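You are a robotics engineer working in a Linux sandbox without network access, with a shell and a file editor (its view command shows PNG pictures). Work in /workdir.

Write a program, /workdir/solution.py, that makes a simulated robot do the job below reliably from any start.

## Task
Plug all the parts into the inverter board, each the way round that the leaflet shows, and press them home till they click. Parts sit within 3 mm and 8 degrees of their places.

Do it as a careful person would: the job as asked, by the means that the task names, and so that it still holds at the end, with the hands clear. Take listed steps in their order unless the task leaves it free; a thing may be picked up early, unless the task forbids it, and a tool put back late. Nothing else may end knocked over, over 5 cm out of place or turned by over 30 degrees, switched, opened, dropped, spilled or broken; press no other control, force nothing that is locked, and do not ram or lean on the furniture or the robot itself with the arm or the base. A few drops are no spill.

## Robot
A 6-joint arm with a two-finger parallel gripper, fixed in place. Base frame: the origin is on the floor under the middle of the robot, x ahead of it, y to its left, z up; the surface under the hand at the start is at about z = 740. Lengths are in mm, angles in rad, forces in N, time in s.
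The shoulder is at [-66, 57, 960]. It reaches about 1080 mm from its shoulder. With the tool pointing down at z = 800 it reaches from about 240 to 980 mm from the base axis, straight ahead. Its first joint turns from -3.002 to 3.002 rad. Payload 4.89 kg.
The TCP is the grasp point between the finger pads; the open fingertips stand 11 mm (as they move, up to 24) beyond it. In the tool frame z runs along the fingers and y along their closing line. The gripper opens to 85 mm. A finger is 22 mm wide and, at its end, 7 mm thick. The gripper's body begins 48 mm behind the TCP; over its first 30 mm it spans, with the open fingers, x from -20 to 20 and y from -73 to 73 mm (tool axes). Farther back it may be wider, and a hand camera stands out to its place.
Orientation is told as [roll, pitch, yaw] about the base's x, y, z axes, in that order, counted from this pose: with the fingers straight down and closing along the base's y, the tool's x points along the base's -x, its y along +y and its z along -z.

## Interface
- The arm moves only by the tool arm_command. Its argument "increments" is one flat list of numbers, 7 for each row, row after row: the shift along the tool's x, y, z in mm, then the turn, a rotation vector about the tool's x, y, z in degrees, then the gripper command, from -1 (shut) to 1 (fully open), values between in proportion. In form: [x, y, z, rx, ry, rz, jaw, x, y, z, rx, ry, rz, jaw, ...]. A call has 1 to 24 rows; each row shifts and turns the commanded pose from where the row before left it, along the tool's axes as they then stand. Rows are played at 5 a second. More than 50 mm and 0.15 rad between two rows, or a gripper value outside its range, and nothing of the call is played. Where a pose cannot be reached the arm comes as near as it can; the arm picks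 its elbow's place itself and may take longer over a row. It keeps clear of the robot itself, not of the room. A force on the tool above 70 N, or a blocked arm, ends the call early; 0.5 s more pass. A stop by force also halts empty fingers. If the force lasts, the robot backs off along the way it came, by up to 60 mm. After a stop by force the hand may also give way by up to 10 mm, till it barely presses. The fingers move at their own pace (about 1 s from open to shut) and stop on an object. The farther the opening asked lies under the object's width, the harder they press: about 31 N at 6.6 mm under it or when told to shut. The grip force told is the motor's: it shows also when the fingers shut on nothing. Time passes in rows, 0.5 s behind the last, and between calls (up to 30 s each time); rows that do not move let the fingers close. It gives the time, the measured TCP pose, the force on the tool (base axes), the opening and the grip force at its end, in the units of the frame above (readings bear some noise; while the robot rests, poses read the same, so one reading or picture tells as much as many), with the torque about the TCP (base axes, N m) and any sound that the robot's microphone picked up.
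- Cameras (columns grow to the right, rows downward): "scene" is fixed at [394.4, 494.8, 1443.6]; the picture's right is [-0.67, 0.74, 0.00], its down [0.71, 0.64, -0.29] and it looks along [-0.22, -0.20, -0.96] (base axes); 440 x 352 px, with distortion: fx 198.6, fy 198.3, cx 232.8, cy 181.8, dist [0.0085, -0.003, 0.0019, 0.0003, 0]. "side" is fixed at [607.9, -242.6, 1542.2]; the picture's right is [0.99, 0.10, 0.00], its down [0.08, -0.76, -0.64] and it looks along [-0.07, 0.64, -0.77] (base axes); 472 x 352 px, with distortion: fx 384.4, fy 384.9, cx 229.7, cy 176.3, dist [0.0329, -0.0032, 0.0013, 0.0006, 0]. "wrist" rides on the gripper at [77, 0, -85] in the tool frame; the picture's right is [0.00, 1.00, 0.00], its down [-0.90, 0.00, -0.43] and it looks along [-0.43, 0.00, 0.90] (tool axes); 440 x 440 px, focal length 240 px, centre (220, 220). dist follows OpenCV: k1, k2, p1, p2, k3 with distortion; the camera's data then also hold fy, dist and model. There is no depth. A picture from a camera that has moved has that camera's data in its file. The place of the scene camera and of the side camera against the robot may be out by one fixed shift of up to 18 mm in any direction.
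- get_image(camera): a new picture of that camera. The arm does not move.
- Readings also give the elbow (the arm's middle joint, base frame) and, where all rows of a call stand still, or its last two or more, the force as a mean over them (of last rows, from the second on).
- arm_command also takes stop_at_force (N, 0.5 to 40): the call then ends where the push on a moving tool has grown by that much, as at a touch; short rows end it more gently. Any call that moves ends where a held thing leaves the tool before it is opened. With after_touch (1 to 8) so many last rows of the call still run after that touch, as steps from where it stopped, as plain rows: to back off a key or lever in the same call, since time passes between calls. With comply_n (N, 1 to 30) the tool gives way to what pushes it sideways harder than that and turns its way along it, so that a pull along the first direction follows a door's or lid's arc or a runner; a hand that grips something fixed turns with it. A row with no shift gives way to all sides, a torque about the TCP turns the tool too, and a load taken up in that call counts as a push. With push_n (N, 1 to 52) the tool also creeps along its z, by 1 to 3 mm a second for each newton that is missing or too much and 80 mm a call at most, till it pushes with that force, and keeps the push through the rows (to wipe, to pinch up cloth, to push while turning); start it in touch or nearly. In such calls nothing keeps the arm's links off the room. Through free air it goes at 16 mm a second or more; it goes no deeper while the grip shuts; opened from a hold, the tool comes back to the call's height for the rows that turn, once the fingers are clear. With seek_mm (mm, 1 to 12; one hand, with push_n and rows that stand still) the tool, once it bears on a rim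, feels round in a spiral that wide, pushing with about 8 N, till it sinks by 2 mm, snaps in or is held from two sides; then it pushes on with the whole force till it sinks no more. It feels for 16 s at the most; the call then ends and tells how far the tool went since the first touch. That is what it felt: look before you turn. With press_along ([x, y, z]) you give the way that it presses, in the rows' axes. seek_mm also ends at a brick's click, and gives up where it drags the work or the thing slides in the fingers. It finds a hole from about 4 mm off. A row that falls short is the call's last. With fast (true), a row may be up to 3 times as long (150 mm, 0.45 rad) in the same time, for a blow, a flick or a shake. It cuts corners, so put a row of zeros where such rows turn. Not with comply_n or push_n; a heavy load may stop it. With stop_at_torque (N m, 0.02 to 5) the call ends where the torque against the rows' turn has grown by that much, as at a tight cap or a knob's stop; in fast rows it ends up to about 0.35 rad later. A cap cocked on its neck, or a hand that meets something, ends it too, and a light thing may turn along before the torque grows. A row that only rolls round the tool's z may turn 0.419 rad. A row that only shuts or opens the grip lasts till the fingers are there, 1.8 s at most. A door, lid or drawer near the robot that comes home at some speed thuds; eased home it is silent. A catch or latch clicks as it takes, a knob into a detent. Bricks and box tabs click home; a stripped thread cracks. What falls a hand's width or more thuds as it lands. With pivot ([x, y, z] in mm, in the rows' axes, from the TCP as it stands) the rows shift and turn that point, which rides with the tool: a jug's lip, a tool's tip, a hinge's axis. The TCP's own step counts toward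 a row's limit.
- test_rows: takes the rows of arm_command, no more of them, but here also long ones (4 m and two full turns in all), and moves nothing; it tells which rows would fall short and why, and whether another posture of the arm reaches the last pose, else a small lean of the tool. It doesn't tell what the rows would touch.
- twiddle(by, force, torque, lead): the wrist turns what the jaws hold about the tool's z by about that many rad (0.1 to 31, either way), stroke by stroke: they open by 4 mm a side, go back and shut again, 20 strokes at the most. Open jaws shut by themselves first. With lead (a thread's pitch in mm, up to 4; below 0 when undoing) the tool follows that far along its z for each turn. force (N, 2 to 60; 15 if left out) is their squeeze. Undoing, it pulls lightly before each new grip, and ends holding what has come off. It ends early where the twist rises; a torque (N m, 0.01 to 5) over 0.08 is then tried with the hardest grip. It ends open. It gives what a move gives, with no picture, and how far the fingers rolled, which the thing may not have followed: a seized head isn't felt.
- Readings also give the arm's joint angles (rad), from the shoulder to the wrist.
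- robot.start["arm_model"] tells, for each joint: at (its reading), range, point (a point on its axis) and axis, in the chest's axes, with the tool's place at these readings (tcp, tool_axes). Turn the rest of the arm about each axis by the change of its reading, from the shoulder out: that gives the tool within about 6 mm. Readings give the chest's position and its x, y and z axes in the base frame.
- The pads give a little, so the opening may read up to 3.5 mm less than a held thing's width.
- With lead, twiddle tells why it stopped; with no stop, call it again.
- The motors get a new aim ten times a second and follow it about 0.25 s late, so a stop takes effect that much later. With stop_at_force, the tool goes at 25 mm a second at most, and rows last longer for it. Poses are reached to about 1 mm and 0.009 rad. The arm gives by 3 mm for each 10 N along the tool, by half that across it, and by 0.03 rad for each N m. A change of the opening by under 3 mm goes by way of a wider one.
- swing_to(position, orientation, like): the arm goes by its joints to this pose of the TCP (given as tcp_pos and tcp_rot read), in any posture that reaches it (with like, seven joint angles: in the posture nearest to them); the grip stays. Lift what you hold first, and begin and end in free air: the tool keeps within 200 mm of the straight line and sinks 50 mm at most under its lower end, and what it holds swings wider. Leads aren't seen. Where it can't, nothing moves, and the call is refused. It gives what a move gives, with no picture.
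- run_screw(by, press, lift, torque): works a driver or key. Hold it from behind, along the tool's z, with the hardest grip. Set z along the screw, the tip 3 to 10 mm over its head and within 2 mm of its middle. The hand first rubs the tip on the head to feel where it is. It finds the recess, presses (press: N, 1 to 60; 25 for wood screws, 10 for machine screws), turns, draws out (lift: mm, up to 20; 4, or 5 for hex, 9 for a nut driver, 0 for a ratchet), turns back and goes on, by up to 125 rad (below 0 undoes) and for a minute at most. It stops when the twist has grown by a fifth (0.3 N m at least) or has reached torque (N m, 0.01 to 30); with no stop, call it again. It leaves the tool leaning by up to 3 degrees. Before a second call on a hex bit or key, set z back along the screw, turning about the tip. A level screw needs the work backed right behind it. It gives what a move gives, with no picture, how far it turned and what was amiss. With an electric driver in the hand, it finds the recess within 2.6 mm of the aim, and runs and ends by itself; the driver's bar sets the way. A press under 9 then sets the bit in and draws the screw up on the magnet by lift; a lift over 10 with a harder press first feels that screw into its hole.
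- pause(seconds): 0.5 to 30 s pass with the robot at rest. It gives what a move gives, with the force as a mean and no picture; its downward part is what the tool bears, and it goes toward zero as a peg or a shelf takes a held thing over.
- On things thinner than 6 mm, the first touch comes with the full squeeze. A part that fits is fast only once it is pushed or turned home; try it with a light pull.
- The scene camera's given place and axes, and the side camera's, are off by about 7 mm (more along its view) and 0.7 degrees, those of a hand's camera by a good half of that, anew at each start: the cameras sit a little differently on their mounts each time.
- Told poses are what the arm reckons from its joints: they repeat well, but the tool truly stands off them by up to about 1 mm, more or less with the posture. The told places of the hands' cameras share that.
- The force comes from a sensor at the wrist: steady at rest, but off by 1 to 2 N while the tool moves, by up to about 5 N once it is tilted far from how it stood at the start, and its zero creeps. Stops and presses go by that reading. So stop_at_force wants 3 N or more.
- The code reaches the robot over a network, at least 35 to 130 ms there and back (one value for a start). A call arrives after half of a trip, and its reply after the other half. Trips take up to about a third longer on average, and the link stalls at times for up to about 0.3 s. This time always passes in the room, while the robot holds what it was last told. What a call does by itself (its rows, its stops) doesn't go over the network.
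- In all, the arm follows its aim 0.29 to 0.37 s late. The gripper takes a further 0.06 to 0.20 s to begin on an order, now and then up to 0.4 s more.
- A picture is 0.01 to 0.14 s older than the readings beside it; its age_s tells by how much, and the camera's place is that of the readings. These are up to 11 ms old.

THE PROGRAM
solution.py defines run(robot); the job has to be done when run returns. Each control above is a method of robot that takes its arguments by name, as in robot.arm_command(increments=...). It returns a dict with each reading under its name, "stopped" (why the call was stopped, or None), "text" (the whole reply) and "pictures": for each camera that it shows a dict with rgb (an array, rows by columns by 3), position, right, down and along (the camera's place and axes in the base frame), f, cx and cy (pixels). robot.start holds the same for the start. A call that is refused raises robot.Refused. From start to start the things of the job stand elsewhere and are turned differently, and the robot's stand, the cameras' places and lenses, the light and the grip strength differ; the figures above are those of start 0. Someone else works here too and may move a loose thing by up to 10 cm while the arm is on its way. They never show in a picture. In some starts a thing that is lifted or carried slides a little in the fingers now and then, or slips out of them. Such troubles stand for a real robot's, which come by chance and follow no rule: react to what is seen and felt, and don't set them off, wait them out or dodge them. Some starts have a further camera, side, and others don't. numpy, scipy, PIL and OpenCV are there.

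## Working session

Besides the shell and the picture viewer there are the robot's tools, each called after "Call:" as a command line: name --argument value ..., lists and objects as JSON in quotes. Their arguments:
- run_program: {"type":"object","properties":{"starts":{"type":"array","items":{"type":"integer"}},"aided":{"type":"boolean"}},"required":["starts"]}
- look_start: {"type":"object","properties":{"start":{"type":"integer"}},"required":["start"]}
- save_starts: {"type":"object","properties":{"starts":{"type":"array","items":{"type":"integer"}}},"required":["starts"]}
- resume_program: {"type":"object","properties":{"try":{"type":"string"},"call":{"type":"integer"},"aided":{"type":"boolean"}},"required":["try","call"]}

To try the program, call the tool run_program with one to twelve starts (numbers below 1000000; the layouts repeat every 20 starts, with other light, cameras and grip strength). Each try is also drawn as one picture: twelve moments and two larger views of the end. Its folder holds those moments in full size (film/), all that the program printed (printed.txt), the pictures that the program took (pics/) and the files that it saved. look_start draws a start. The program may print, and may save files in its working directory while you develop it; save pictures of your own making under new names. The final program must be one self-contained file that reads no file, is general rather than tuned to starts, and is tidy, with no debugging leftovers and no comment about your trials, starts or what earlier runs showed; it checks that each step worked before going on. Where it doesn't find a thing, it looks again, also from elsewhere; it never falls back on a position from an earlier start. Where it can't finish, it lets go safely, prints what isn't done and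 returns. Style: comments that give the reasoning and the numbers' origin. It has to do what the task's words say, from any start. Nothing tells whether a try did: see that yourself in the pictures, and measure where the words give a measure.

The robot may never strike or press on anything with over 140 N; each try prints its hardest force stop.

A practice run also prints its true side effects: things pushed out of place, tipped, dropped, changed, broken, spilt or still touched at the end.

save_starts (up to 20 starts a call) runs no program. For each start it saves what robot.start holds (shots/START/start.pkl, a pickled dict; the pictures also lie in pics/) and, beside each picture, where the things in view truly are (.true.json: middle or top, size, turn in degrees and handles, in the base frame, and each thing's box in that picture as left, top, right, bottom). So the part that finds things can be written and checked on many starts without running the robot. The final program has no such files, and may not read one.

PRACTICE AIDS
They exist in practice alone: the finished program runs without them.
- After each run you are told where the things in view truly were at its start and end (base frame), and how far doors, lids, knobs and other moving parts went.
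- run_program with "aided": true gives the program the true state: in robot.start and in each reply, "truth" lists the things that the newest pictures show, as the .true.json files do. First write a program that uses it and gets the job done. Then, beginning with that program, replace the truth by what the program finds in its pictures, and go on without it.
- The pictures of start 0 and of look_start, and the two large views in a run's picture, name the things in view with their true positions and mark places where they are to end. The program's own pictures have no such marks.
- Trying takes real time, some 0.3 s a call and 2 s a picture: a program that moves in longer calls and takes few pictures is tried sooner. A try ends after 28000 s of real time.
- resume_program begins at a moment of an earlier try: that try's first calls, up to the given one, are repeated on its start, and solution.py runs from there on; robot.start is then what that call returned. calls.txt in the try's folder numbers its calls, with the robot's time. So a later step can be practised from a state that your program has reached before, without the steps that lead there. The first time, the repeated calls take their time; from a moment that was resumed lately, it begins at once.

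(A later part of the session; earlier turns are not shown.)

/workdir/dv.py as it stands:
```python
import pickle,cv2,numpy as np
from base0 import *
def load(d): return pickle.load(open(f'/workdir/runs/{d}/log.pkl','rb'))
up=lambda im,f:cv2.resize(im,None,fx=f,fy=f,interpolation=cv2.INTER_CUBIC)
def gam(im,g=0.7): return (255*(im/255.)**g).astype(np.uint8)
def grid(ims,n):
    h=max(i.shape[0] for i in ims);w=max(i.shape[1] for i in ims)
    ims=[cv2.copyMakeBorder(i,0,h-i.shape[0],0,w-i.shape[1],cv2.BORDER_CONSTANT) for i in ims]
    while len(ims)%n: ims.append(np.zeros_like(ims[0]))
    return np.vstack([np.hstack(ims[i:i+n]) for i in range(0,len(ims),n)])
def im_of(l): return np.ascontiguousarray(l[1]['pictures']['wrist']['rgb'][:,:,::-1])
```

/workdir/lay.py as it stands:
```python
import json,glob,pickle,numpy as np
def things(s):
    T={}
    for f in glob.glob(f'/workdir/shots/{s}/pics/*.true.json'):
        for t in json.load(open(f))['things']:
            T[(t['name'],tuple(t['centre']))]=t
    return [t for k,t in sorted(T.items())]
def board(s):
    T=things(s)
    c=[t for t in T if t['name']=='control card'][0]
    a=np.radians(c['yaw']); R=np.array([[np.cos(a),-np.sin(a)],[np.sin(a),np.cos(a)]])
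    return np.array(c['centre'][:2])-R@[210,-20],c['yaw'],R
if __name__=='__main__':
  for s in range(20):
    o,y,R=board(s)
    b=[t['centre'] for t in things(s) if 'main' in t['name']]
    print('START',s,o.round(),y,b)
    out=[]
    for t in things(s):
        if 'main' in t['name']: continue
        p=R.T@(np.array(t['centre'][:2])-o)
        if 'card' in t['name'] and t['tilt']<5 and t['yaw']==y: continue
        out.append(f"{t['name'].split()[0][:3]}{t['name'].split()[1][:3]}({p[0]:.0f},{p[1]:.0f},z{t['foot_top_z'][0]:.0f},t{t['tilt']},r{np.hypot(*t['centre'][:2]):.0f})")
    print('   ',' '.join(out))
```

```bash
cd /workdir && cat fitboard.py fitparts.py; cat solution.py | tail -40
```

```text
from devlib import *
S=dict(c1=(-94,-36,26,24,36,'cap'),c2=(-94,10,26,24,36,'cap'),c3=(-94,56,26,24,36,'cap'),
 g1=(-24,12,40,9,36,'gate'),g2=(26,12,40,9,36,'gate'),g3=(-24,56,40,9,36,'gate'),g4=(26,56,40,9,36,'gate'),
 ct=(4,-28,64,9,36,'ctl'),re=(100,-36,32,26,38,'rel'),se=(94,8,31,14,36,'sen'),ch=(94,54,38,20,36,'cho'),
 f1=(-45,-68,34,12,41,'fus'),f2=(0,-68,34,12,41,'fus'),gr=(55,-72,35,14,38,'gre'),orr=(-112,-72,24,14,38,'ora'))
N=dict(nc1=(-200,40,0,'cap'),nc2=(-270,40,90,'cap'),nc3=(-340,40,0,'cap'),nf1=(-200,-20,0,'fus'),nf2=(-270,-20,90,'fus'),no=(-340,-20,0,'ora'),
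 nr=(200,40,0,'rel'),ns=(265,40,90,'sen'),nch=(335,40,0,'cho'),ngr=(295,-20,0,'gre'),nct=(210,-20,0,'ctl'),ng1=(200,115,0,'gate'),ng2=(270,115,0,'gate'),ng3=(-200,115,0,'gate'),ng4=(-270,115,0,'gate'))
HOLES=dict(cap=[(-5,3,0),(5,3,0)],gate=[(-7,18,2.4),(10.5,11,2.4)],ctl=[(-9,36,2.4),(19,15,2.4)],rel=[(-8,8,2),(2.5,4,2),(9,4,2)],sen=[(-8.5,2.6,0),(3,2.6,0),(9,2.6,0)],cho=[(-13,2.8,0),(13,2.8,0)],fus=[(-8,10,2.4),(8,10,2.4)],gre=[(-10.2,6.8,6.8),(0,6.8,6.8),(10.2,6.8,6.8)],ora=[(-5,6.8,6.8),(5,6.8,6.8)])
par=dict(pcb=27.5,m0=-78.,m1=-70.,mw=22.,hd=0.8,mu0=-380,mu1=380,mv0=-120,mv1=240,mz=0)
for k,(u,v,w,d,h,t) in S.items(): par.update({k+'u':u,k+'v':v,t+'w':w,t+'d':d,t+'h':h,t+'nw':w,t+'nd':d,t+'nh':h-27.5})
for k,(u,v,a,t) in N.items(): par.update({k+'u':u,k+'v':v})
for t,H in HOLES.items():
    for i,(x,w,d) in enumerate(H):
        par[f'{t}x{i}']=x; par[f'{t}hw{i}']=w
        if d: par[f'{t}hd']=d
par={k:float(v) for k,v in par.items()}
class M: pass
def build(p):
    L=[box(span(270),span(170),(p['pcb']-1.6,p['pcb']),'pcb')]
    for k,(u,v,w,d,h,t) in S.items():
        L.append(box(span(p[t+'w'],p[k+'u']),span(p[t+'d'],p[k+'v']),(p['pcb']-1,p[t+'h']),'black'))
    for k in ('c1','c2','c3'): L.append(mark(rectangle((p['m0'],p['m1']),span(p['mw'],p[k+'v'])),p['pcb'],'white'))
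    for k,(u,v,a,t) in N.items():
        w,d=p[t+'nw'],p[t+'nd']
        if a: w,d=d,w
        L.append(box(span(w,p[k+'u']),span(d,p[k+'v']),(p['mz'],p[t+'nh']),'black'))
    L.append(box((p['mu0'],p['mu1']),(p['mv0'],p['mv1']),(-8,p['mz']),'mat'))
    hs=[]
    for k,(u,v,w,d,h,t) in S.items():
        for i,(x,w,d) in enumerate(HOLES[t]):
            o=rectangle(span(p[f'{t}hw{i}'],p[k+'u']+p[f'{t}x{i}']),span(p[t+'hd'],p[k+'v'])) if d else circle(p[f'{t}hw{i}']/2,p[k+'u']+p[f'{t}x{i}'],p[k+'v'])
            hs.append(mark(o,p[t+'h']-p['hd'],'hole').edges(2))
    L.append(box(span(268),span(168),(-1,p['pcb']-2),'alu'))
    e=np.vstack([q.edges(4) for q in L[:-2]]+[L[-2].edges(10)]); 
    top=(np.abs(e[:,5])<0.5)&((e[:,11]>0.5))|((np.abs(e[:,0])>150)&(e[:,2]>-0.5)&(np.abs(e[:,0])<380))
    for q in L[1:16]: q.offsets[-1]-=p['hd']+0.3
    sh=Shape(L,400,with_skin=False); sh.edges=np.vstack([e[top]]+hs)
    return sh
if __name__=='__main__':
    sets=[]; p2,old=pickle.load(open('board2.pkl','rb')); par.update(p2)
    for k in par:
        if k=='pcb' or k[-1]=='h' and k[-2]!='n' : par[k]-=1.5
    for t in HOLES: par[t+'nw']=par[t+'w'];par[t+'nd']=par[t+'d'];par[t+'nh']=par[t+'h']-par['pcb']-1
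    par.update(g1v=13.,g2v=13.,g3v=58.,g4v=58.,gated=9.,gateh=38.5,mu0=-390.,nc1u=-200.,nc3u=-340.,nf1u=-200.,nru=200.,nsu=270.,nchu=340.,ngru=300.,capd=24.)
    for k in N: par[k+'v']={40:45.,-20:-15.,115:120.}[N[k][1]]
    for s,(T,cam) in zip((0,7,3,10),old):
        T[2,3]+=1.5; cam['f']=1.
        sets.append(dict(views=views_of(f'004_start{s}',('board','boardc','nest','over')),T=T,cam=cam))
    for s,st in zip((0,7,3,10),sets):
        st['views']+=[DV(l[1]['pictures']['wrist']) for l in dv.load(f'004_start{s}') if l[0] not in ('board','boardc','nest','over','leaf')][::2]
    free=[k for k in par if k not in('mz',)]
    bundle(build,par,sets,free,[4,3,3,2.5,2.5,2,2,2,2,2],verbose=False)
    bundle(build,par,sets,free,[2,1.5,1.5,1.5,1.5],percam=True)
    print(' '.join(f'{k}={v:.2f}' for k,v in par.items()))
    for s in sets:
        print(s['T'][:3,3].round(2),np.degrees(rotvec(s['T'][:3,:3])).round(2),s['cam']['fix'][:3,3].round(2),np.degrees(rotvec(s['cam']['fix'][:3,:3])).round(2),round(s['cam']['f'],4),np.std([v.w for v in s['views']],0).round(4))
    pickle.dump((par,[(s['T'],s['cam']) for s in sets]),open('board3.pkl','wb'))
    sh=build(par)
    cv2.imwrite('v/a.png',dv.grid([draw(sets[1]['views'][i],[(sh,sets[1]['T'])],2.2,(0,80,440,330)) for i in (14,17,20,26)],2))
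from devlib import *
OPEN[0]=False
def pin(x,l,r=0.8): return Prism(circle(r,x,0,6),-l,0,'metal',smooth=True)
def cap(p):
    r=p['r'];a=np.radians(p['sa'])
    L=[Prism(circle(r,count=36),0,p['h'],'navy',bevel=p['b'],smooth=True),pin(-5,p['pl']),pin(5,p['pl']),
       mark(circle(p['dr'],count=24),p['h']+p['dh'],'metal'),box((p['t0'],p['t1']),span(p['tw']),(p['h']-0.3,p['h']+p['th']),'white')]
    return Shape(L,1.5,False)
def stripe(sh,p):
    r=p['r'];a=np.radians(p['sa']);rows=[]
    for s in (-1,1):
        n=np.array([np.cos(a),s*np.sin(a),0])
        for z in np.linspace(2,p['h']-2,22): rows.append(np.r_[n*(r+0.1)+[0,0,z],Z,n,n,0,0,1.5])
    sh.edges=np.vstack([sh.edges,rows]); return sh
def relay(p): return Shape([box(span(p['w']),span(p['d']),(0,p['h']),'black',p['b']),mark(rectangle((p['s0'],p['s1']),span(p['sw'])),p['h']+p['sh'],'white')]+[box(span(w,x),span(1.0),(-p['pl'],0),'metal') for x,w in ((-8,p['p0']),(3,p['p1']),(9.5,p['p1']))],1.5,False)
def sensor(p): return Shape([box(span(p['w']),span(p['d']),(0,p['h']),'blue',p['b']),mark([(p['a0'],-p['aw']),(p['a1'],-p['an']),(p['a1'],p['an']),(p['a0'],p['aw'])],p['h']+0.3,'white')]+[pin(x,p['pl']) for x in (-9,3,9)],1.5,False)
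def choke(p): return Shape([box(span(p['w']),span(p['d']),(0,p['h']),'black',p['b']),Prism(circle(p['r'],0,p['cz'],36),-p['t']/2,p['t']/2,'yellow','y',p['rb'],True)]+[mark(circle(p['ri'],0,p['cz'],18),s*p['t']/2,'hole','y',s) for s in (-1,1)]+[pin(x,p['pl']) for x in (-12,12)],1.5,False)
def fuse(p): return Shape([box(span(p['w']),span(p['d']),(0,p['h0']+.1),'yellow',p['b']),box(span(p['cw']),span(p['cd']),(p['h0'],p['h']),'yellow',p['b'])]+[box(span(p['pw'],x),span(p['pt']),(-p['pl'],0),'metal') for x in (-p['px'],p['px'])],1.5,False)
def term(xs):
    def f(p): return Shape([box(span(p['w']),span(p['d']),(0,p['h']),'c',p['b'])]+[box(span(p['pw'],x),span(p['pd']),(-p['pl'],0),'c',0.5) for x in xs]+[mark(circle(p['sr'],x,0,12),p['h']+p['sh'],'metal') for x in xs]+[mark(rectangle(span(p['ow'],x),(p['o0'],p['o1'])),-p['d']/2-p['oh'],'black','y',-1) for x in xs],1.5,False)
    return f
def card(p): return Shape([box(span(p['w']),span(p['t']),(0,p['h']),'c'),box((p['c0'],p['c1']),(-p['cy'],-p['t']/2),(p['z0'],p['z1']),'black',0.4),box((p['l0'],p['l1']),(-p['ly'],-p['t']/2),(p['lz0'],p['lz1']),'led',0.3)],1.5,False)
TP=dict(d=16.5,h=21,b=.7,pw=6,pd=6,pl=9,sr=2.8,sh=0.3,ow=6,o0=4,o1=12,oh=0.2)
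K={'round capacitor':(lambda p:stripe(cap(p),p),dict(r=15,h=39.5,b=1,pl=6,dr=11.5,dh=.2,t0=11.3,t1=14.8,tw=11,th=.6,sa=28)),
'black relay':(relay,dict(w=29,d=26,h=25,b=.7,s0=-13,s1=-6.5,sw=23,sh=.3,pl=9,p0=6,p1=3)),
'current sensor':(sensor,dict(w=30,d=14,h=27,b=.7,a0=-10,a1=10,aw=4,an=.5,pl=7)),
'ring choke':(choke,dict(w=38,d=20,h=4,b=.5,r=18.5,cz=23,t=14,rb=1.5,ri=9,pl=7)),
'yellow fuse':(fuse,dict(w=28,d=7.5,h0=18,h=22,cw=29,cd=9,b=.5,pw=8.5,pt=1.4,pl=12,px=8)),
'orange terminal block':(term((-5.1,5.1)),dict(TP,w=20)),'green terminal block':(term((-10.2,0,10.2)),dict(TP,w=30.5)),
'gate driver card':(card,dict(w=36,t=1.6,h=34,c0=-15,c1=7,cy=10,z0=13,z1=30,l0=10,l1=15,ly=4,lz0=21,lz1=29)),
'control card':(card,dict(w=60,t=1.6,h=40,c0=-26,c1=11,cy=10,z0=17,z1=36,l0=18,l1=23,ly=4,lz0=27,lz1=35))}
RES={'up':[np.eye(3)],'lie':[turn(X,90),turn(X,-90),turn(Y,90),turn(Y,-90)]}
if __name__=='__main__':
  cams=dict(zip((0,7,3,10),pickle.load(open('board3.pkl','rb'))[1])); out=[]; saved={}
  for name in sys.argv[1:] or K:
    build,par=K[name]; par={k:float(v) for k,v in par.items()}; sh=build(par); sets=[]
    for s in (0,7,3,10):
        L=[l for l in dv.load(f'004_start{s}') if l[0]==name]
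        if len(L)<5: continue
        vs=[DV(l[1]['pictures']['wrist']) for l in L]; Tb,cam=cams[s]
        for v in vs: v.set(cam['fix'])
        t=min([t for t in lay.things(s) if t['name']==name],key=lambda t:np.linalg.norm(vs[0].project(np.array([t['centre']]))-220))
        c=np.array(t['centre'])-[0,0,1.2]; mid=sh.middle-(Z*4 if 'card' in name else 0)
        Rs=RES['up'] if t['tilt']<45 else RES['lie'] if 'cap' not in name else [turn(X,90)@turn(Z,a) for a in range(0,360,30)]
        hy=[]
        for R0 in Rs:
            for a in range(0,360,6):
                R=turn(Z,a)@R0; T=pose(R,c-R@mid); sc=0
                for v in vs[::2]:
                    P,D,i=visible_edges(v,sh,T); g,off,cl=find_edges(v,P,D,2.5); sc+=((cl**2*np.exp(-off**2/3)-0.35)*sh.edges[i,14]).sum()
                hy.append((sc,T))
        best=[]
        for sc,T in sorted(hy,key=lambda h:-h[0])[:14]:
            st=dict(views=vs,T=T,cam=cam); bundle(lambda p:sh,par,[st],[],[4,3,3,2,2],fitcam=False,verbose=False); sc=0
            for v in vs:
                P,D,i=visible_edges(v,sh,st['T']); g,off,cl=find_edges(v,P,D,2.5); sc+=((cl**2*np.exp(-off**2/1.5)-0.35)*sh.edges[i,14]).sum()
            best.append((sc,st))
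        st=max(best,key=lambda b:b[0])[1]; st['t']=t; st['s']=s; sets.append(st)
    free=[k for k in par if k not in ('b','rb','pt')]
    bundle(build,par,sets,free,[4,3,3,2.5,2.5,2,2,2,2,1.5,1.5,1.5,1.5,1.5],fitcam=False,verbose=False,percam=True,damp=.7)
    print(name,' '.join(f'{k}={v:.2f}' for k,v in par.items())); sh=build(par)
    for st in sets:
        print('   ',st['s'],(place(st['T'],sh.middle)-st['t']['centre']).round(1),'z axis',st['T'][:3,2].round(2),'x',st['T'][:3,0].round(2),'low',place(st['T'],sh.corners)[:,2].min().round(1))
    saved[name]=(par,[(st['s'],st['T']) for st in sets])
    for k,i in enumerate((1,3,5,7)):
        st=sets[k%len(sets)]; out.append(draw(st['views'][i],[(sh,st['T'])],3.0,(170,170,270,270)))
  pickle.dump(saved,open('parts.pkl','wb'))
  cv2.imwrite('v/a.png',dv.grid(out,6))
        az=np.degrees(np.arctan2(pm[1],pm[0]-60)-np.arcsin(134/np.hypot(pm[0]-60,pm[1]))-(qb[5]+q6)/2)
        a.go(pm,Rz(az)@R0)
        if up: a.go([p[0],p[1],max(p[2],up)],R)
    a.go(p,R); return True
def run(robot):
    a=A(robot)
    o,B=frame(robot.start['truth'])
    W=lambda p:o+B@np.array(p,float)
    R=B@Rz(90)@R0
    def show(t,r=None):
        r=r or a.last
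        j=robot.get_image(camera='wrist')['pictures']['wrist']
        A_=np.array([j['right'],j['down'],j['along']]).T; M=np.array([[0,1,0],[-0.9028,0,-0.4300],[-0.4300,0,0.9028]]).T
        Rt=A_@M.T; p=np.array(j['position'])-Rt@[76.9,0,-83.6]
        print(t,r['t'],r['tcp_pos'],p.round(2),np.degrees(rpy_of(Rt)).round(2),r['ft_force'],r['gripper_width'],r['stopped'])
    def cmd(rows,**k):
        a.last=robot.arm_command(increments=[float(x) for r in rows for x in r],**k)
    a.go(W([-60,170,850]),R); print('target',W([-60,170,850])); show('go')
    for i in range(3): cmd([[0,0,0,0,0,0,1]]); show('zero')
    for i in range(3): cmd([[0.3,0,0,0,0,0,1]]); show('0.3')
    cmd([[40,0,0,0,0,0,1]]); show('+40'); cmd([[-40,0,0,0,0,0,1]]); show('-40'); a.last=robot.pause(seconds=0.5); show('pause')
    for j in (0,-0.5,-1):
        cmd([[0,0,0,0,0,0,j]]); show(f'jaw{j}'); a.pic('jaw')
    cmd([[0,0,35,0,0,0,-1]]*2); show('down')
    cmd([[0,0,1,0,0,0,-1]]*15,stop_at_force=4); show('touch'); print(a.last['text'])
    for i in range(3): cmd([[0,0,0,0,0,0,-1]]*2); show('zero')
    for i in range(3): cmd([[0,0,2,0,0,0,-1]]); show('+2')
    for i in range(2): cmd([[0,0,0,0,0,0,-1]]*2); show('zero')
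    cmd([[0,0,-10,0,0,0,-1]]); show('-10')
    cmd([[0,0,-45,0,0,0,-1]]*4); a.jaw=-1
    c=robot.start['pictures']['scene']; eye=np.array(c['position']); al=np.array(c['along'])
    for nm,Rt in (('face',Rz(20)@Ry(-75)@R0),('side',Rz(20)@Ry(-75)@R0@Rz(90)),('back',Rz(20)@Ry(-75)@R0@Rz(170))):
        p=eye+al*250+Rt[:,2]*70
        try:
            a.last=robot.swing_to(position=[float(x) for x in p],orientation=[float(x) for x in rpy_of(Rt)])
        except robot.Refused as e: print(e); continue
        for j in (1,-0.3):
            cmd([[0,0,0,0,0,0,j]]*2)
            r=robot.get_image(camera='scene'); a.log.append((nm,r,dict(a.last)))
    a.save()
```

View /workdir/start0/pics/000_side.png

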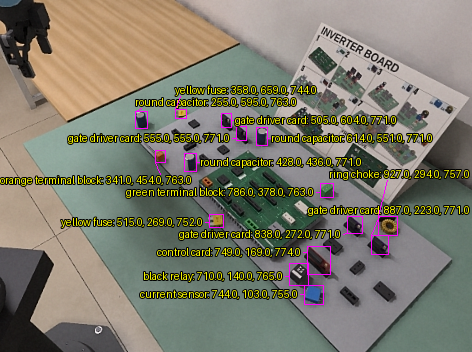

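```bash
cd /workdir && export OMP_NUM_THREADS=1 && python3 lay.py && python3 -c "
import dv,cv2
L=dv.load('004_start0')
print([l[0] for l in L])
ims=[dv.im_of(l) for l in L if l[0] in('over','leaf')]
cv2.imwrite('v/a.png',dv.grid(ims[:12],4))
"; nproc; python3 -V; python3 -c "import numpy,scipy,cv2;print(numpy.__version__,scipy.__version__,cv2.__version__)"; pip list 2>/dev/null
```

```text
START 0 [615. 332.] -45.0 []
    blarel(203,-68,z748,t0,r724) cursen(253,-70,z748,t90,r751) greter(88,154,z748,t0,r872) orater(-280,-107,z748,t0,r568) rincho(247,194,z746,t93,r973) roucap(-441,-68,z740,t0,r647) roucap(-206,-58,z748,t0,r611) roucap(-156,155,z748,t0,r825) yelfus(-413,50,z738,t87,r750) yelfus(-26,-115,z746,t87,r581)
START 1 [686. 332.] -45.0 []
    blarel(191,-107,z748,t0,r755) cursen(-1,153,z748,t90,r907) greter(235,196,z748,t0,r1036) orater(-171,-74,z748,t0,r650) rincho(315,196,z746,t93,r1076) roucap(-432,25,z740,t0,r766) roucap(-284,167,z748,t0,r887) roucap(47,189,z748,t0,r955) yelfus(-386,-62,z746,t87,r671) yelfus(-150,163,z746,t87,r888)
START 2 [580. 368.] -45.0 [[580.0, 368.0, 770.0]]
    blarel(76,211,z748,t0,r910) cursen(391,45,z748,t90,r896) greter(144,190,z748,t0,r909) orater(-179,-81,z748,t0,r590) rincho(215,-89,z746,t93,r686) roucap(-287,-107,z748,t0,r579) roucap(-223,-78,z748,t0,r596) roucap(-165,211,z748,t0,r880) yelfus(-386,-156,z738,t87,r565) yelfus(-239,153,z746,t87,r828)
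START 3 [ 570. -250.] -90.0 [[570.0, -250.0, 770.0]]
    blarel(166,177,z748,t0,r855) cursen(18,152,z748,t90,r770) greter(431,134,z740,t0,r979) orater(-168,-141,z740,t90,r437) rincho(352,-79,z746,t93,r777) roucap(-225,-78,z748,t0,r493) roucap(-122,136,z748,t0,r718) roucap(-258,210,z748,t0,r780) yelfus(-409,57,z738,t83,r647) yelfus(-73,158,z746,t87,r749)
START 4 [ 570. -200.] -90.0 [[570.0, -200.0, 770.0]]
    blarel(72,173,z748,t0,r791) cursen(295,-101,z748,t90,r682) greter(159,54,z748,t0,r720) orater(-293,156,z748,t0,r732) rincho(356,-20,z746,t93,r782) roucap(-377,-166,z740,t0,r441) roucap(-230,-148,z737,t90,r423) roucap(-5,201,z748,t0,r795) yelfus(-181,-79,z746,t87,r491) yelfus(-249,207,z746,t87,r779)
START 5 [300. 570.] 0.0 []
    blarel(138,193,z748,t0,r880) cursen(294,-95,z748,t90,r761) greter(252,202,z748,t0,r949) orater(-303,-145,z740,t90,r425) rincho(421,109,z738,t93,r990) roucap(-265,156,z748,t0,r727) roucap(-194,-110,z748,t0,r472) roucap(-112,198,z748,t0,r791) yelfus(-275,-58,z746,t87,r513) yelfus(-240,-42,z746,t87,r531)
START 6 [615. 262.] -45.0 []
    blarel(91,175,z748,t0,r865) cursen(180,-113,z748,t90,r664) greter(39,165,z748,t0,r836) orater(-173,-74,z748,t0,r551) rincho(414,39,z739,t81,r935) roucap(-327,-141,z737,t90,r485) roucap(-271,-79,z748,t0,r541) roucap(-209,170,z748,t0,r790) yelfus(-115,166,z746,t87,r797) yelfus(-19,196,z746,t87,r848)
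START 7 [250. 570.] 0.0 [[250.0, 570.0, 770.0]]
    blarel(122,-149,z740,t90,r562) cursen(283,204,z748,t90,r940) greter(137,108,z748,t0,r781) orater(-73,137,z748,t0,r729) rincho(293,-52,z746,t93,r750) roucap(-304,205,z748,t0,r777) roucap(-184,193,z748,t0,r766) roucap(-123,-142,z737,t90,r446) yelfus(-346,-110,z746,t87,r470) yelfus(-52,176,z746,t87,r772)
START 8 [651. 368.] -45.0 []
    blarel(153,184,z748,t0,r971) cursen(298,-90,z748,t90,r803) greter(269,166,z748,t0,r1002) orater(-400,-66,z740,t0,r684) rincho(243,-71,z746,t93,r786) roucap(-238,-91,z748,t0,r630) roucap(-185,-96,z748,t0,r625) roucap(-222,180,z748,t0,r900) yelfus(-290,-108,z746,t87,r618) yelfus(-404,75,z740,t100,r820)
START 9 [ 570. -150.] -90.0 [[570.0, -150.0, 770.0]]
    blarel(382,-21,z748,t0,r764) cursen(302,-64,z748,t90,r678) greter(376,-71,z748,t0,r725) orater(-404,-27,z740,t0,r599) rincho(82,213,z746,t93,r817) roucap(-411,94,z740,t0,r713) roucap(-133,135,z748,t0,r705) roucap(-30,171,z748,t0,r751) yelfus(-392,-93,z740,t101,r535) yelfus(-301,-64,z746,t87,r528)
START 10 [580. 297.] -45.0 []
    blarel(418,-135,z740,t0,r786) cursen(294,-101,z748,t90,r716) greter(177,13,z748,t90,r737) orater(-378,-91,z748,t0,r557) rincho(241,208,z746,t93,r938) roucap(-206,-74,z748,t0,r546) roucap(-197,162,z748,t0,r781) roucap(-131,194,z748,t0,r816) yelfus(-402,1,z740,t90,r653) yelfus(-199,75,z748,t95,r694)
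START 11 [686. 332.] -45.0 []
    blarel(-53,137,z748,t0,r879) cursen(49,138,z748,t90,r908) greter(322,-46,z748,t0,r884) orater(-405,85,z740,t0,r819) rincho(200,-72,z746,t93,r788) roucap(-427,-89,z734,t90,r655) roucap(-186,167,z748,t0,r888) roucap(-131,160,z748,t0,r887) yelfus(-297,-62,z746,t87,r659) yelfus(-183,-98,z746,t87,r625)
START 12 [615. 403.] -45.0 [[615.0, 403.0, 770.0]]
    blarel(-65,-149,z740,t90,r576) cursen(155,141,z748,t90,r913) greter(194,-77,z748,t0,r728) orater(-254,-64,z748,t0,r664) rincho(412,53,z736,t101,r955) roucap(-421,107,z737,t90,r869) roucap(-205,-107,z748,t0,r615) roucap(30,131,z748,t0,r870) yelfus(-242,163,z746,t87,r887) yelfus(-206,165,z746,t87,r886)
START 13 [580. 297.] -45.0 []
    blarel(-99,214,z748,t0,r840) cursen(226,-62,z748,t90,r702) greter(123,131,z748,t0,r817) orater(-207,-38,z748,t0,r581) rincho(177,215,z746,t93,r916) roucap(-305,-108,z748,t0,r523) roucap(-62,160,z748,t0,r791) roucap(5,202,z748,t0,r847) yelfus(-435,-9,z738,t87,r654) yelfus(-124,138,z746,t87,r762)
START 14 [ 569. -200.] -90.0 [[570.0, -200.0, 770.0]]
    blarel(163,-77,z748,t0,r611) cursen(427,35,z740,t90,r871) greter(240,-85,z748,t0,r654) orater(-241,-104,z748,t0,r467) rincho(342,-97,z746,t93,r719) roucap(-324,-62,z748,t0,r522) roucap(-447,110,z740,t0,r723) roucap(-202,158,z748,t0,r727) yelfus(-408,-59,z736,t73,r551) yelfus(-141,131,z746,t87,r702)
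START 15 [580. 368.] -45.0 [[580.0, 368.0, 770.0]]
    blarel(246,200,z748,t0,r956) cursen(400,57,z740,t99,r912) greter(192,193,z748,t0,r928) orater(-247,-87,z748,t0,r591) rincho(173,-70,z746,t93,r681) roucap(-415,48,z740,t0,r765) roucap(-150,207,z748,t0,r877) roucap(72,200,z748,t0,r898) yelfus(-115,131,z746,t87,r802) yelfus(-26,113,z746,t87,r792)
START 16 [300. 570.] 0.0 [[300.0, 570.0, 770.0]]
    blarel(-76,165,z748,t0,r768) cursen(383,-42,z748,t90,r863) greter(36,135,z748,t0,r781) orater(-446,0,z740,t0,r588) rincho(199,170,z746,t93,r893) roucap(-450,90,z740,t0,r677) roucap(-242,206,z748,t0,r778) roucap(-236,-153,z737,t90,r422) yelfus(-297,192,z746,t87,r762) yelfus(-173,191,z746,t87,r772)
START 17 [300. 520.] 0.0 [[300.0, 520.0, 770.0]]
    blarel(448,-82,z740,t0,r867) cursen(278,-57,z748,t90,r741) greter(259,161,z748,t0,r881) orater(-288,-71,z748,t0,r449) rincho(279,-106,z746,t93,r712) roucap(-351,-60,z748,t0,r463) roucap(-343,-158,z737,t90,r365) roucap(124,135,z748,t0,r780) yelfus(-128,114,z746,t87,r657) yelfus(-33,156,z746,t87,r727)
START 18 [ 569. -250.] -90.0 []
    blarel(287,203,z748,t0,r940) cursen(422,-3,z740,t90,r879) greter(316,-63,z748,t0,r759) orater(-441,34,z740,t0,r633) rincho(140,211,z746,t93,r872) roucap(-324,-55,z748,t0,r519) roucap(-424,-51,z737,t90,r546) roucap(-154,216,z748,t0,r791) yelfus(-308,-99,z746,t87,r474) yelfus(-185,161,z746,t87,r733)
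START 19 [580. 297.] -45.0 [[580.0, 297.0, 770.0]]
    blarel(442,175,z740,t0,r1022) cursen(65,159,z748,t90,r822) greter(150,139,z748,t0,r836) orater(-215,-96,z748,t0,r524) rincho(381,-23,z744,t96,r833) roucap(-216,186,z748,t0,r806) roucap(-162,162,z748,t0,r783) roucap(21,214,z748,t0,r863) yelfus(-409,44,z736,t74,r696) yelfus(-115,211,z746,t87,r835)
['over', 'leaf', 'leaf', 'leaf', 'leaf', 'leaf', 'leaf', 'leaf', 'leaf', 'leaf', 'board', 'board', 'board', 'board', 'board', 'board', 'board', 'board', 'boardc', 'boardc', 'boardc', 'boardc', 'boardc', 'boardc', 'boardc', 'boardc', 'boardc', 'nest', 'nest', 'nest', 'nest', 'nest', 'nest', 'nest', 'nest', 'nest', 'nest', 'nest', 'nest', 'gate driver card', 'gate driver card', 'gate driver card', 'gate driver card', 'gate driver card', 'gate driver card', 'gate driver card', 'gate driver card', 'gate driver card', 'round capacitor', 'round capacitor', 'round capacitor', 'round capacitor', 'round capacitor', 'round capacitor', 'round capacitor', 'round capacitor', 'round capacitor', 'ring choke', 'ring choke', 'ring choke', 'current sensor', 'current sensor', 'current sensor', 'current sensor', 'current sensor', 'current sensor', 'current sensor', 'current sensor', 'current sensor', 'control card', 'control card', 'control card', 'control card', 'control card', 'control card', 'control card', 'control card', 'control card', 'black relay', 'black relay', 'black relay', 'black relay', 'black relay', 'black relay', 'black relay', 'black relay', 'black relay', 'yellow fuse', 'yellow fuse', 'yellow fuse', 'yellow fuse', 'yellow fuse', 'yellow fuse', 'yellow fuse', 'yellow fuse', 'yellow fuse', 'orange terminal block', 'orange terminal block', 'orange terminal block', 'orange terminal block', 'orange terminal block', 'orange terminal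 block', 'orange terminal block', 'orange terminal block', 'orange terminal block', 'green terminal block', 'green terminal block', 'green terminal block', 'green terminal block', 'green terminal block', 'green terminal block', 'green terminal block', 'green terminal block']
1
Python 3.13.15
2.3.5 1.16.1 4.12.0
```

```bash
cd /workdir && export OMP_NUM_THREADS=1 && python3 -c "
import lay,pickle,numpy as np
np.set_printoptions(suppress=True,precision=2)
for t in lay.things(0): print(t)
par,S=pickle.load(open('board3.pkl','rb'))
for T,c in S: print(T[:3,3], np.degrees(np.arctan2(T[1,0],T[0,0])), T[:3,2]*1000, c['fix'][:3,3])
P=pickle.load(open('parts.pkl','rb'))
for k,(p,L) in P.items():
    for s,T in L:
        if s==0: print(k,T[:3].round(3).tolist())
print(' '.join(f'{k}={v:.2f}' for k,v in par.items()))
"
```

```text
{'name': 'black relay', 'centre': [710.0, 140.0, 765.0], 'size': [29.0, 26.0, 34.0], 'yaw': 50.0, 'tilt': 0, 'foot_top_z': [748.0, 782.0], 'box': [78, 237, 92, 248]}
{'name': 'control card', 'centre': [749.0, 169.0, 774.0], 'size': [60.0, 11.0, 48.0], 'yaw': -45.0, 'tilt': 3, 'foot_top_z': [749.0, 798.0], 'box': [63, 256, 92, 261]}
{'name': 'current sensor', 'centre': [744.0, 103.0, 755.0], 'size': [30.0, 14.0, 34.0], 'yaw': -104.0, 'tilt': 90, 'foot_top_z': [748.0, 762.0], 'box': [68, 236, 79, 248]}
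{'name': 'gate driver card', 'centre': [505.0, 604.0, 771.0], 'size': [36.0, 11.0, 42.0], 'yaw': -45.0, 'tilt': 3, 'foot_top_z': [749.0, 792.0], 'box': [227, 295, 239, 301]}
{'name': 'gate driver card', 'centre': [555.0, 555.0, 771.0], 'size': [36.0, 11.0, 42.0], 'yaw': -45.0, 'tilt': 3, 'foot_top_z': [749.0, 792.0], 'box': [203, 296, 216, 302]}
{'name': 'gate driver card', 'centre': [838.0, 272.0, 771.0], 'size': [36.0, 11.0, 42.0], 'yaw': -45.0, 'tilt': 3, 'foot_top_z': [749.0, 792.0], 'box': [64, 304, 84, 311]}
{'name': 'gate driver card', 'centre': [887.0, 223.0, 771.0], 'size': [36.0, 11.0, 42.0], 'yaw': -45.0, 'tilt': 3, 'foot_top_z': [749.0, 792.0], 'box': [39, 306, 61, 313]}
{'name': 'green terminal block', 'centre': [786.0, 378.0, 763.0], 'size': [31.0, 17.0, 30.0], 'yaw': -136.0, 'tilt': 0, 'foot_top_z': [748.0, 777.0], 'box': [107, 311, 118, 326]}
{'name': 'orange terminal block', 'centre': [341.0, 454.0, 763.0], 'size': [20.0, 17.0, 30.0], 'yaw': -135.0, 'tilt': 0, 'foot_top_z': [748.0, 777.0], 'box': [229, 219, 235, 226]}
{'name': 'ring choke', 'centre': [927.0, 294.0, 757.0], 'size': [38.0, 20.0, 49.0], 'yaw': 3.0, 'tilt': 93, 'foot_top_z': [746.0, 769.0], 'box': [49, 327, 69, 348]}
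{'name': 'round capacitor', 'centre': [255.0, 595.0, 763.0], 'size': [30.0, 30.0, 46.0], 'yaw': 130.0, 'tilt': 0, 'foot_top_z': [740.0, 786.0], 'box': [275, 227, 287, 237]}
{'name': 'round capacitor', 'centre': [428.0, 436.0, 771.0], 'size': [30.0, 30.0, 46.0], 'yaw': -130.0, 'tilt': 0, 'foot_top_z': [748.0, 793.0], 'box': [205, 234, 216, 244]}
{'name': 'round capacitor', 'centre': [614.0, 551.0, 771.0], 'size': [30.0, 30.0, 46.0], 'yaw': -11.0, 'tilt': 0, 'foot_top_z': [748.0, 793.0], 'box': [188, 306, 200, 322]}
{'name': 'yellow fuse', 'centre': [358.0, 659.0, 744.0], 'size': [29.0, 9.0, 34.0], 'yaw': 101.0, 'tilt': 87, 'foot_top_z': [738.0, 749.0], 'box': [269, 263, 280, 277]}
{'name': 'yellow fuse', 'centre': [515.0, 269.0, 752.0], 'size': [29.0, 9.0, 34.0], 'yaw': 102.0, 'tilt': 87, 'foot_top_z': [746.0, 757.0], 'box': [152, 218, 164, 231]}
[615.   331.72 746.7 ] -45.01565995532979 [   0.67   -0.1  1000.  ] [-2.24  1.63  2.07]
[250.14 569.43 746.58] 0.02701461893813696 [  -0.02   -0.46 1000.  ] [-1.83  0.78 -2.89]
[ 570.59 -250.2   746.66] -90.02337778693342 [  -1.68   -0.19 1000.  ] [-2.52 -0.99 -8.41]
[580.48 296.92 747.14] -44.99161213815608 [  -1.28   -0.6  1000.  ] [-1.32  0.14 -0.16]
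round capacitor [[-0.639, -0.769, -0.003, 254.788], [0.769, -0.639, -0.008, 594.938], [0.004, -0.007, 1.0, 743.932]]
black relay [[0.634, -0.773, -0.007, 709.724], [0.773, 0.634, -0.003, 139.566], [0.007, -0.004, 1.0, 755.572]]
current sensor [[-0.237, -0.01, -0.971, 753.69], [-0.971, -0.003, 0.237, 100.3], [-0.005, 1.0, -0.009, 753.939]]
yellow fuse [[0.202, 0.05, 0.978, 509.721], [-0.979, 0.012, 0.201, 267.529], [-0.001, -0.999, 0.051, 750.289]]
orange terminal block [[-0.708, 0.706, -0.006, 340.753], [-0.706, -0.708, 0.001, 453.385], [-0.003, 0.004, 1.0, 755.138]]
green terminal block [[-0.714, 0.7, -0.009, 785.641], [-0.7, -0.714, 0.007, 377.67], [-0.002, 0.011, 1.0, 755.084]]
gate driver card [[0.704, 0.709, -0.024, 558.889], [-0.71, 0.704, -0.021, 557.917], [0.002, 0.032, 0.999, 756.087]]
control card [[0.701, 0.713, -0.018, 752.687], [-0.713, 0.701, -0.017, 172.537], [0.0, 0.025, 1.0, 755.728]]
pcb=30.42 m0=-77.81 m1=-69.31 mw=22.57 hd=0.96 mu0=-389.68 mu1=389.55 mv0=-114.84 mv1=249.17 mz=0.00 c1u=-94.01 c1v=-35.97 capw=26.15 capd=22.05 caph=37.79 capnw=27.89 capnd=23.79 capnh=6.51 c2u=-94.01 c2v=10.99 c3u=-94.00 c3v=58.02 g1u=-24.01 g1v=12.94 gatew=40.26 gated=9.22 gateh=40.79 gatenw=41.68 gatend=10.74 gatenh=9.62 g2u=25.93 g2v=12.96 g3u=-23.91 g3v=57.92 g4u=25.95 g4v=57.96 ctu=4.03 ctv=-28.01 ctlw=64.28 ctld=9.26 ctlh=40.76 ctlnw=65.67 ctlnd=10.66 ctlnh=9.77 reu=100.05 rev=-35.99 relw=32.42 reld=26.42 relh=41.06 relnw=33.83 relnd=25.65 relnh=9.74 seu=95.02 sev=7.97 senw=30.51 send=14.70 senh=39.10 sennw=29.58 sennd=15.82 sennh=7.69 chu=95.03 chv=55.01 chow=36.56 chod=20.64 choh=39.04 chonw=37.82 chond=21.80 chonh=7.51 f1u=-44.94 f1v=-68.00 fusw=34.18 fusd=12.34 fush=43.87 fusnw=35.69 fusnd=13.85 fusnh=12.56 f2u=-0.06 f2v=-68.02 gru=55.03 grv=-71.97 grew=35.04 gred=14.47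 greh=40.99 grenw=36.43 grend=15.90 grenh=9.59 orru=-111.89 orrv=-73.00 oraw=24.70 orad=14.48 orah=41.02 oranw=26.19 orand=15.82 oranh=9.54 nc1u=-199.97 nc1v=46.02 nc2u=-269.94 nc2v=46.56 nc3u=-339.99 nc3v=46.05 nf1u=-199.99 nf1v=-14.97 nf2u=-269.94 nf2v=-15.01 nou=-339.93 nov=-15.02 nru=199.98 nrv=45.45 nsu=269.96 nsv=45.35 nchu=339.99 nchv=45.78 ngru=299.98 ngrv=-14.88 nctu=209.94 nctv=-14.94 ng1u=199.92 ng1v=120.12 ng2u=269.95 ng2v=120.17 ng3u=-199.94 ng3v=120.10 ng4u=-269.95 ng4v=120.03 capx0=-5.42 caphw0=2.85 capx1=4.57 caphw1=2.82 gatex0=-7.36 gatehw0=17.26 gatehd=2.17 gatex1=10.35 gatehw1=10.00 ctlx0=-9.52 ctlhw0=35.22 ctlhd=2.09 ctlx1=19.34 ctlhw1=13.87 relx0=-8.08 relhw0=6.72 relhd=1.96 relx1=2.85 relhw1=3.47 relx2=9.38 relhw2=3.52 senx0=-9.18 senhw0=2.26 senx1=2.83 senhw1=2.25 senx2=8.83 senhw2=2.18 chox0=-12.20 chohw0=2.62 chox1=11.85 chohw1=2.57 fusx0=-8.35 fushw0=9.25 fushd=2.23 fusx1=7.69 fushw1=9.19 grex0=-10.36 grehw0=6.58 grehd=6.18 grex1=-0.10 grehw1=6.53 grex2=10.14 grehw2=6.62 orax0=-5.34 orahw0=6.57 orahd=6.20 orax1=4.95 orahw1=6.54
```

```bash
cd /workdir && export OMP_NUM_THREADS=1 && python3 -c "
import pickle,numpy as np
for s in range(20):
    d=pickle.load(open(f'shots/{s}/start.pkl','rb'))
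    print(s,d['tcp_pos'],d['tcp_rot'],d['chest position'],list(d['pictures']), np.round(d['pictures']['wrist']['f'],1))
print(d.keys())
import pprint; pprint.pprint(d['arm_model'],width=160,compact=True); print(d['text'])
print({k:v for k,v in d['pictures']['scene'].items() if k!='rgb'})
print({k:v for k,v in d['pictures']['wrist'].items() if k!='rgb'})
"; ls runs; cat runs/005_start0/printed.txt | head -60
```

```text
0 [115.4, 445.5, 1055.4] [-0.002, 0.0, 0.0] [-0.1, 0.1, 959.9] ['scene', 'wrist', 'side'] 240.3
1 [221.5, 589.6, 1085.8] [-0.004, -0.002, 0.002] [0.0, -0.2, 959.9] ['scene', 'wrist', 'side'] 240.3
2 [522.5, 205.3, 1043.5] [0.0, -0.003, 0.002] [-0.1, -0.1, 960.0] ['scene', 'wrist', 'side'] 240.3
3 [559.8, 39.0, 1099.1] [0.0, -0.002, 0.0] [-0.1, 0.1, 960.0] ['scene', 'wrist', 'side'] 240.3
4 [417.1, -336.9, 1041.5] [0.0, 0.0, 0.0] [-0.1, 0.0, 959.9] ['scene', 'wrist', 'side'] 240.3
5 [-183.9, 557.5, 1026.0] [-0.002, 0.002, 0.003] [-0.0, 0.0, 960.0] ['scene', 'wrist', 'side'] 240.3
6 [550.9, -104.7, 1103.8] [0.0, -0.002, 0.002] [0.0, -0.1, 959.9] ['scene', 'wrist', 'side'] 240.3
7 [298.1, 322.3, 1046.4] [0.0, 0.0, 0.002] [-0.1, 0.1, 960.2] ['scene', 'wrist', 'side'] 240.3
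8 [145.2, 545.0, 1032.2] [0.0, 0.0, 0.0] [-0.0, -0.1, 960.1] ['scene', 'wrist', 'side'] 240.3
9 [446.8, -307.3, 1063.4] [0.0, 0.0, 0.0] [0.1, -0.1, 959.9] ['scene', 'wrist', 'side'] 240.3
10 [284.4, 468.2, 1077.2] [-0.002, -0.003, 0.0] [0.0, 0.1, 960.0] ['scene', 'wrist', 'side'] 240.3
11 [645.6, -26.8, 1071.7] [0.0, 0.0, 0.0] [-0.0, 0.1, 960.0] ['scene', 'wrist', 'side'] 240.3
12 [473.5, 283.8, 1060.0] [0.0, 0.0, 0.002] [-0.1, -0.1, 960.2] ['scene', 'wrist', 'side'] 240.3
13 [197.6, 432.2, 1032.0] [0.0, 0.0, 0.0] [0.1, -0.0, 959.9] ['scene', 'wrist', 'side'] 240.3
14 [613.1, 105.0, 1067.7] [0.0, 0.002, -0.002] [-0.1, 0.1, 960.2] ['scene', 'wrist', 'side'] 240.3
15 [490.6, 299.3, 1067.9] [0.0, 0.0, 0.0] [-0.1, 0.0, 959.8] ['scene', 'wrist', 'side'] 240.3
16 [370.8, 433.6, 1090.1] [0.002, 0.0, -0.002] [-0.1, 0.0, 959.9] ['scene', 'wrist', 'side'] 240.3
17 [404.2, 351.4, 1031.4] [-0.002, 0.0, -0.002] [0.0, -0.0, 959.9] ['scene', 'wrist', 'side'] 240.3
18 [530.6, 178.3, 996.6] [0.0, 0.002, -0.004] [0.0, 0.1, 959.9] ['scene', 'wrist', 'side'] 240.3
19 [505.7, 273.5, 1099.9] [0.0, -0.002, 0.0] [-0.0, -0.0, 960.1] ['scene', 'wrist', 'side'] 240.3
dict_keys(['stopped', 'text', 't', 'tcp_pos', 'tcp_rot', 'ft_force', 'torque', 'gripper_width', 'grasp_force', 'joint angles', 'elbow', 'chest position', 'chest axes', 'pictures', 'arm_model'])
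{'at': [0.2913, 0.03665, 0.0, 1.64375, 1.68145, 1.57097, 0.29042],
 'axis': [[0.0, 0.0, 1.0], [-0.2872, 0.9579, 0.0], [0.0, 0.0, 0.0], [-0.2872, 0.9579, 0.0], [0.2872, -0.9579, 0.0], [-0.9579, -0.2872, -0.0012],
          [0.0012, 0.0002, -1.0]],
 'point': [[60.0, 0.0, 0.0], [20.4, 132.2, 0.0], [20.4, 132.2, 0.0], [72.9, 11.2, 424.7], [446.1, 123.1, 381.9], [409.7, 244.7, 381.9], [505.6, 273.4, 282.0]],
 'range': [[-2.96706, 2.96706], [-1.65806, 1.95477], [0.0, 0.0], [0.03491, 2.86234], [-1.15192, 4.76475], [-2.96706, 2.96706], [-3.05433, 3.05433]],
 'slides': [False, False, False, False, False, False, False],
 'tcp': [505.7, 273.5, 139.9],
 'tool_axes': [[-1.0, -0.0009, -0.0012], [-0.0009, 1.0, 0.0002], [0.0012, 0.0002, -1.0]]}
t: 0.0
tcp_pos: [505.7, 273.5, 1099.9]
tcp_rot: [0.0, -0.002, 0.0]
ft_force: [0.0, 0.0, 0.0]
torque: [0.0, 0.0, 0.0]
gripper_width: 85.1
grasp_force: 0.0
joint angles: [0.291, 0.037, 0.0, 1.644, 1.681, 1.571, 0.29]
elbow: [72.9, 11.0, 1385.0]
chest position: [-0.0, -0.0, 960.1]
chest axes: [[1.0, 0.0, 0.0], [0.0, 1.0, 0.0], [0.0, 0.0, 1.0]]
{'position': array([  62.4,  634.9, 1291.2]), 'right': array([-0.7743, -0.6328,  0.    ]), 'down': array([-0.4214,  0.5156, -0.746 ]), 'along': array([ 0.4721, -0.5777, -0.6659]), 'f': 199.6, 'cx': 232.8, 'cy': 181.8, 'fy': 199.2, 'dist': array([ 0.0085, -0.003 ,  0.0019,  0.0003,  0.    ]), 'model': 'radial', 'age_s': 0.092}
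{'position': array([ 428.6,  273.8, 1183.3]), 'right': array([-8.e-04,  1.e+00, -5.e-04]), 'down': array([0.9023, 0.001 , 0.4311]), 'along': array([ 4.311e-01, -2.000e-04, -9.023e-01]), 'f': 240.3, 'cx': 220.0, 'cy': 220.0, 'age_s': 0.028}
002_start1
003_start0
004_start0
004_start10
004_start3
004_start7
005_start0
target [692.43145751 494.26911935 850.        ]
go 3.4 [692.6, 493.4, 849.0] [693.03 493.36 848.8 ] [ 0.19  0.22 44.81] [-0.5, -0.5, 0.2] 85.1 None
zero 4.3 [692.1, 494.5, 849.0] [692.22 494.47 849.1 ] [ 0.1   0.08 44.77] [0.4, -0.1, -0.1] 85.1 None
zero 5.2 [692.1, 494.5, 849.1] [692.21 494.47 849.1 ] [ 0.1   0.08 44.76] [-0.2, 0.4, 0.2] 85.1 None
zero 6.1 [692.1, 494.5, 849.0] [692.21 494.47 849.1 ] [ 0.1   0.08 44.76] [-0.2, 0.1, 0.2] 85.1 None
0.3 6.9 [692.1, 494.5, 849.0] [692.21 494.47 849.1 ] [ 0.1   0.08 44.76] [-0.1, 0.3, 0.3] 85.1 None
0.3 7.8 [692.1, 494.5, 849.0] [692.21 494.47 849.1 ] [ 0.1   0.08 44.76] [-0.2, 0.1, 0.0] 85.1 None
0.3 8.7 [691.3, 493.8, 849.1] [691.51 493.71 849.21] [ 0.11  0.07 44.77] [0.3, 0.1, 0.0] 85.1 None
+40 9.6 [663.1, 465.3, 849.6] [663.19 465.17 849.44] [ 0.11 -0.1  44.76] [-0.3, 0.0, 0.3] 85.1 None
-40 10.5 [692.1, 493.8, 848.7] [692.15 493.8  848.57] [ 0.1   0.24 44.76] [-0.1, 0.6, -0.7] 85.1 None
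pause 11.6 [691.5, 493.0, 849.0] [691.94 493.19 849.42] [ 0.11  0.06 44.74] [-0.4, 0.5, -0.1] 85.1 None
jaw0 13.2 [691.5, 493.0, 849.0] [691.94 493.09 849.42] [ 0.11  0.06 44.75] [-0.1, 0.3, -0.1] 42.5 None
jaw-0.5 14.6 [691.5, 493.0, 849.0] [691.94 493.19 849.42] [ 0.11  0.06 44.74] [-0.3, -0.3, -0.7] 21.1 None
jaw-1 15.9 [691.5, 493.0, 849.0] [691.94 493.19 849.42] [ 0.11  0.06 44.74] [-0.3, -0.1, -0.3] 0.0 None
down 17.0 [691.6, 493.1, 779.7] [691.86 493.15 779.45] [ 0.13  0.11 44.75] [-0.4, 0.5, 0.1] 0.0 None
touch 19.6 [691.8, 493.3, 771.4] [692.   493.38 771.3 ] [ 0.11  0.08 44.77] [-0.4, 0.5, 0.7] 0.0 stopped in row 10: the force on the tool changed by as much as was asked; the commanded pose now lies on the row's line, as far along as the tool got
t: 19.6
tcp_pos: [691.8, 493.3, 771.4]
tcp_rot: [0.002, 0.0, 0.782]
ft_force: [-0.4, 0.5, 0.7]
torque: [-0.1, -0.07, 0.01]
gripper_width: 0.0
grasp_force: 23.0
joint angles: [0.496, 0.958, 0.0, 1.119, 2.079, 1.569, -0.286]
elbow: [363.2, 171.1, 1204.0]
joints allow a turn about the tool's z of: [3.316, -2.618]
chest position: [-0.1, 0.1, 959.9]
chest axes: [[1.0, 0.0, 0.0], [0.0, 1.0, 0.0], [0.0, 0.0, 1.0]]
stopped in row 10: the force on the tool changed by as much as was asked; the commanded pose now lies on the row's line, as far along as the tool got
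zero 20.7 [691.8, 493.3, 771.4] [692.02 493.4  771.31] [ 0.11  0.07 44.77] [-0.3, 0.4, -0.1] 0.0 None
zero 21.8 [691.8, 493.3, 771.4] [692.12 493.4  771.32] [ 0.11  0.06 44.77] [0.0, 0.5, 0.4] 0.0 None
zero 22.9 [691.8, 493.3, 771.4] [692.02 493.4  771.31] [ 0.11  0.07 44.77] [-0.2, 0.2, 0.1] 0.0 None
+2 23.8 [691.8, 493.3, 771.4] [692.03 493.39 771.22] [ 0.1   0.06 44.76] [-1.6, -0.2, 4.2] 0.0 None
+2 24.6 [691.8, 493.3, 771.3] [692.06 493.39 771.23] [ 0.08  0.05 44.77] [-2.6, -0.6, 7.8] 0.0 None
+2 25.5 [691.8, 493.3, 771.3] [692.06 493.47 771.22] [ 0.07  0.06 44.77] [-3.7, -1.7, 11.8] 0.0 None
zero 26.6 [691.9, 493.3, 771.3] [692.06 493.47 771.22] [ 0.07  0.06 44.77] [-3.4, -1.5, 11.7] 0.0 None
zero 27.7 [691.9, 493.3, 771.3] [692.06 493.47 771.22] [ 0.07  0.06 44.77] [-3.6, -1.5, 11.8] 0.0 None
-10 28.6 [691.5, 493.3, 775.2] [692.   493.39 775.2 ] [ 0.11  0.08 44.77] [-0.3, -0.2, -1.1] 0.0 None
```

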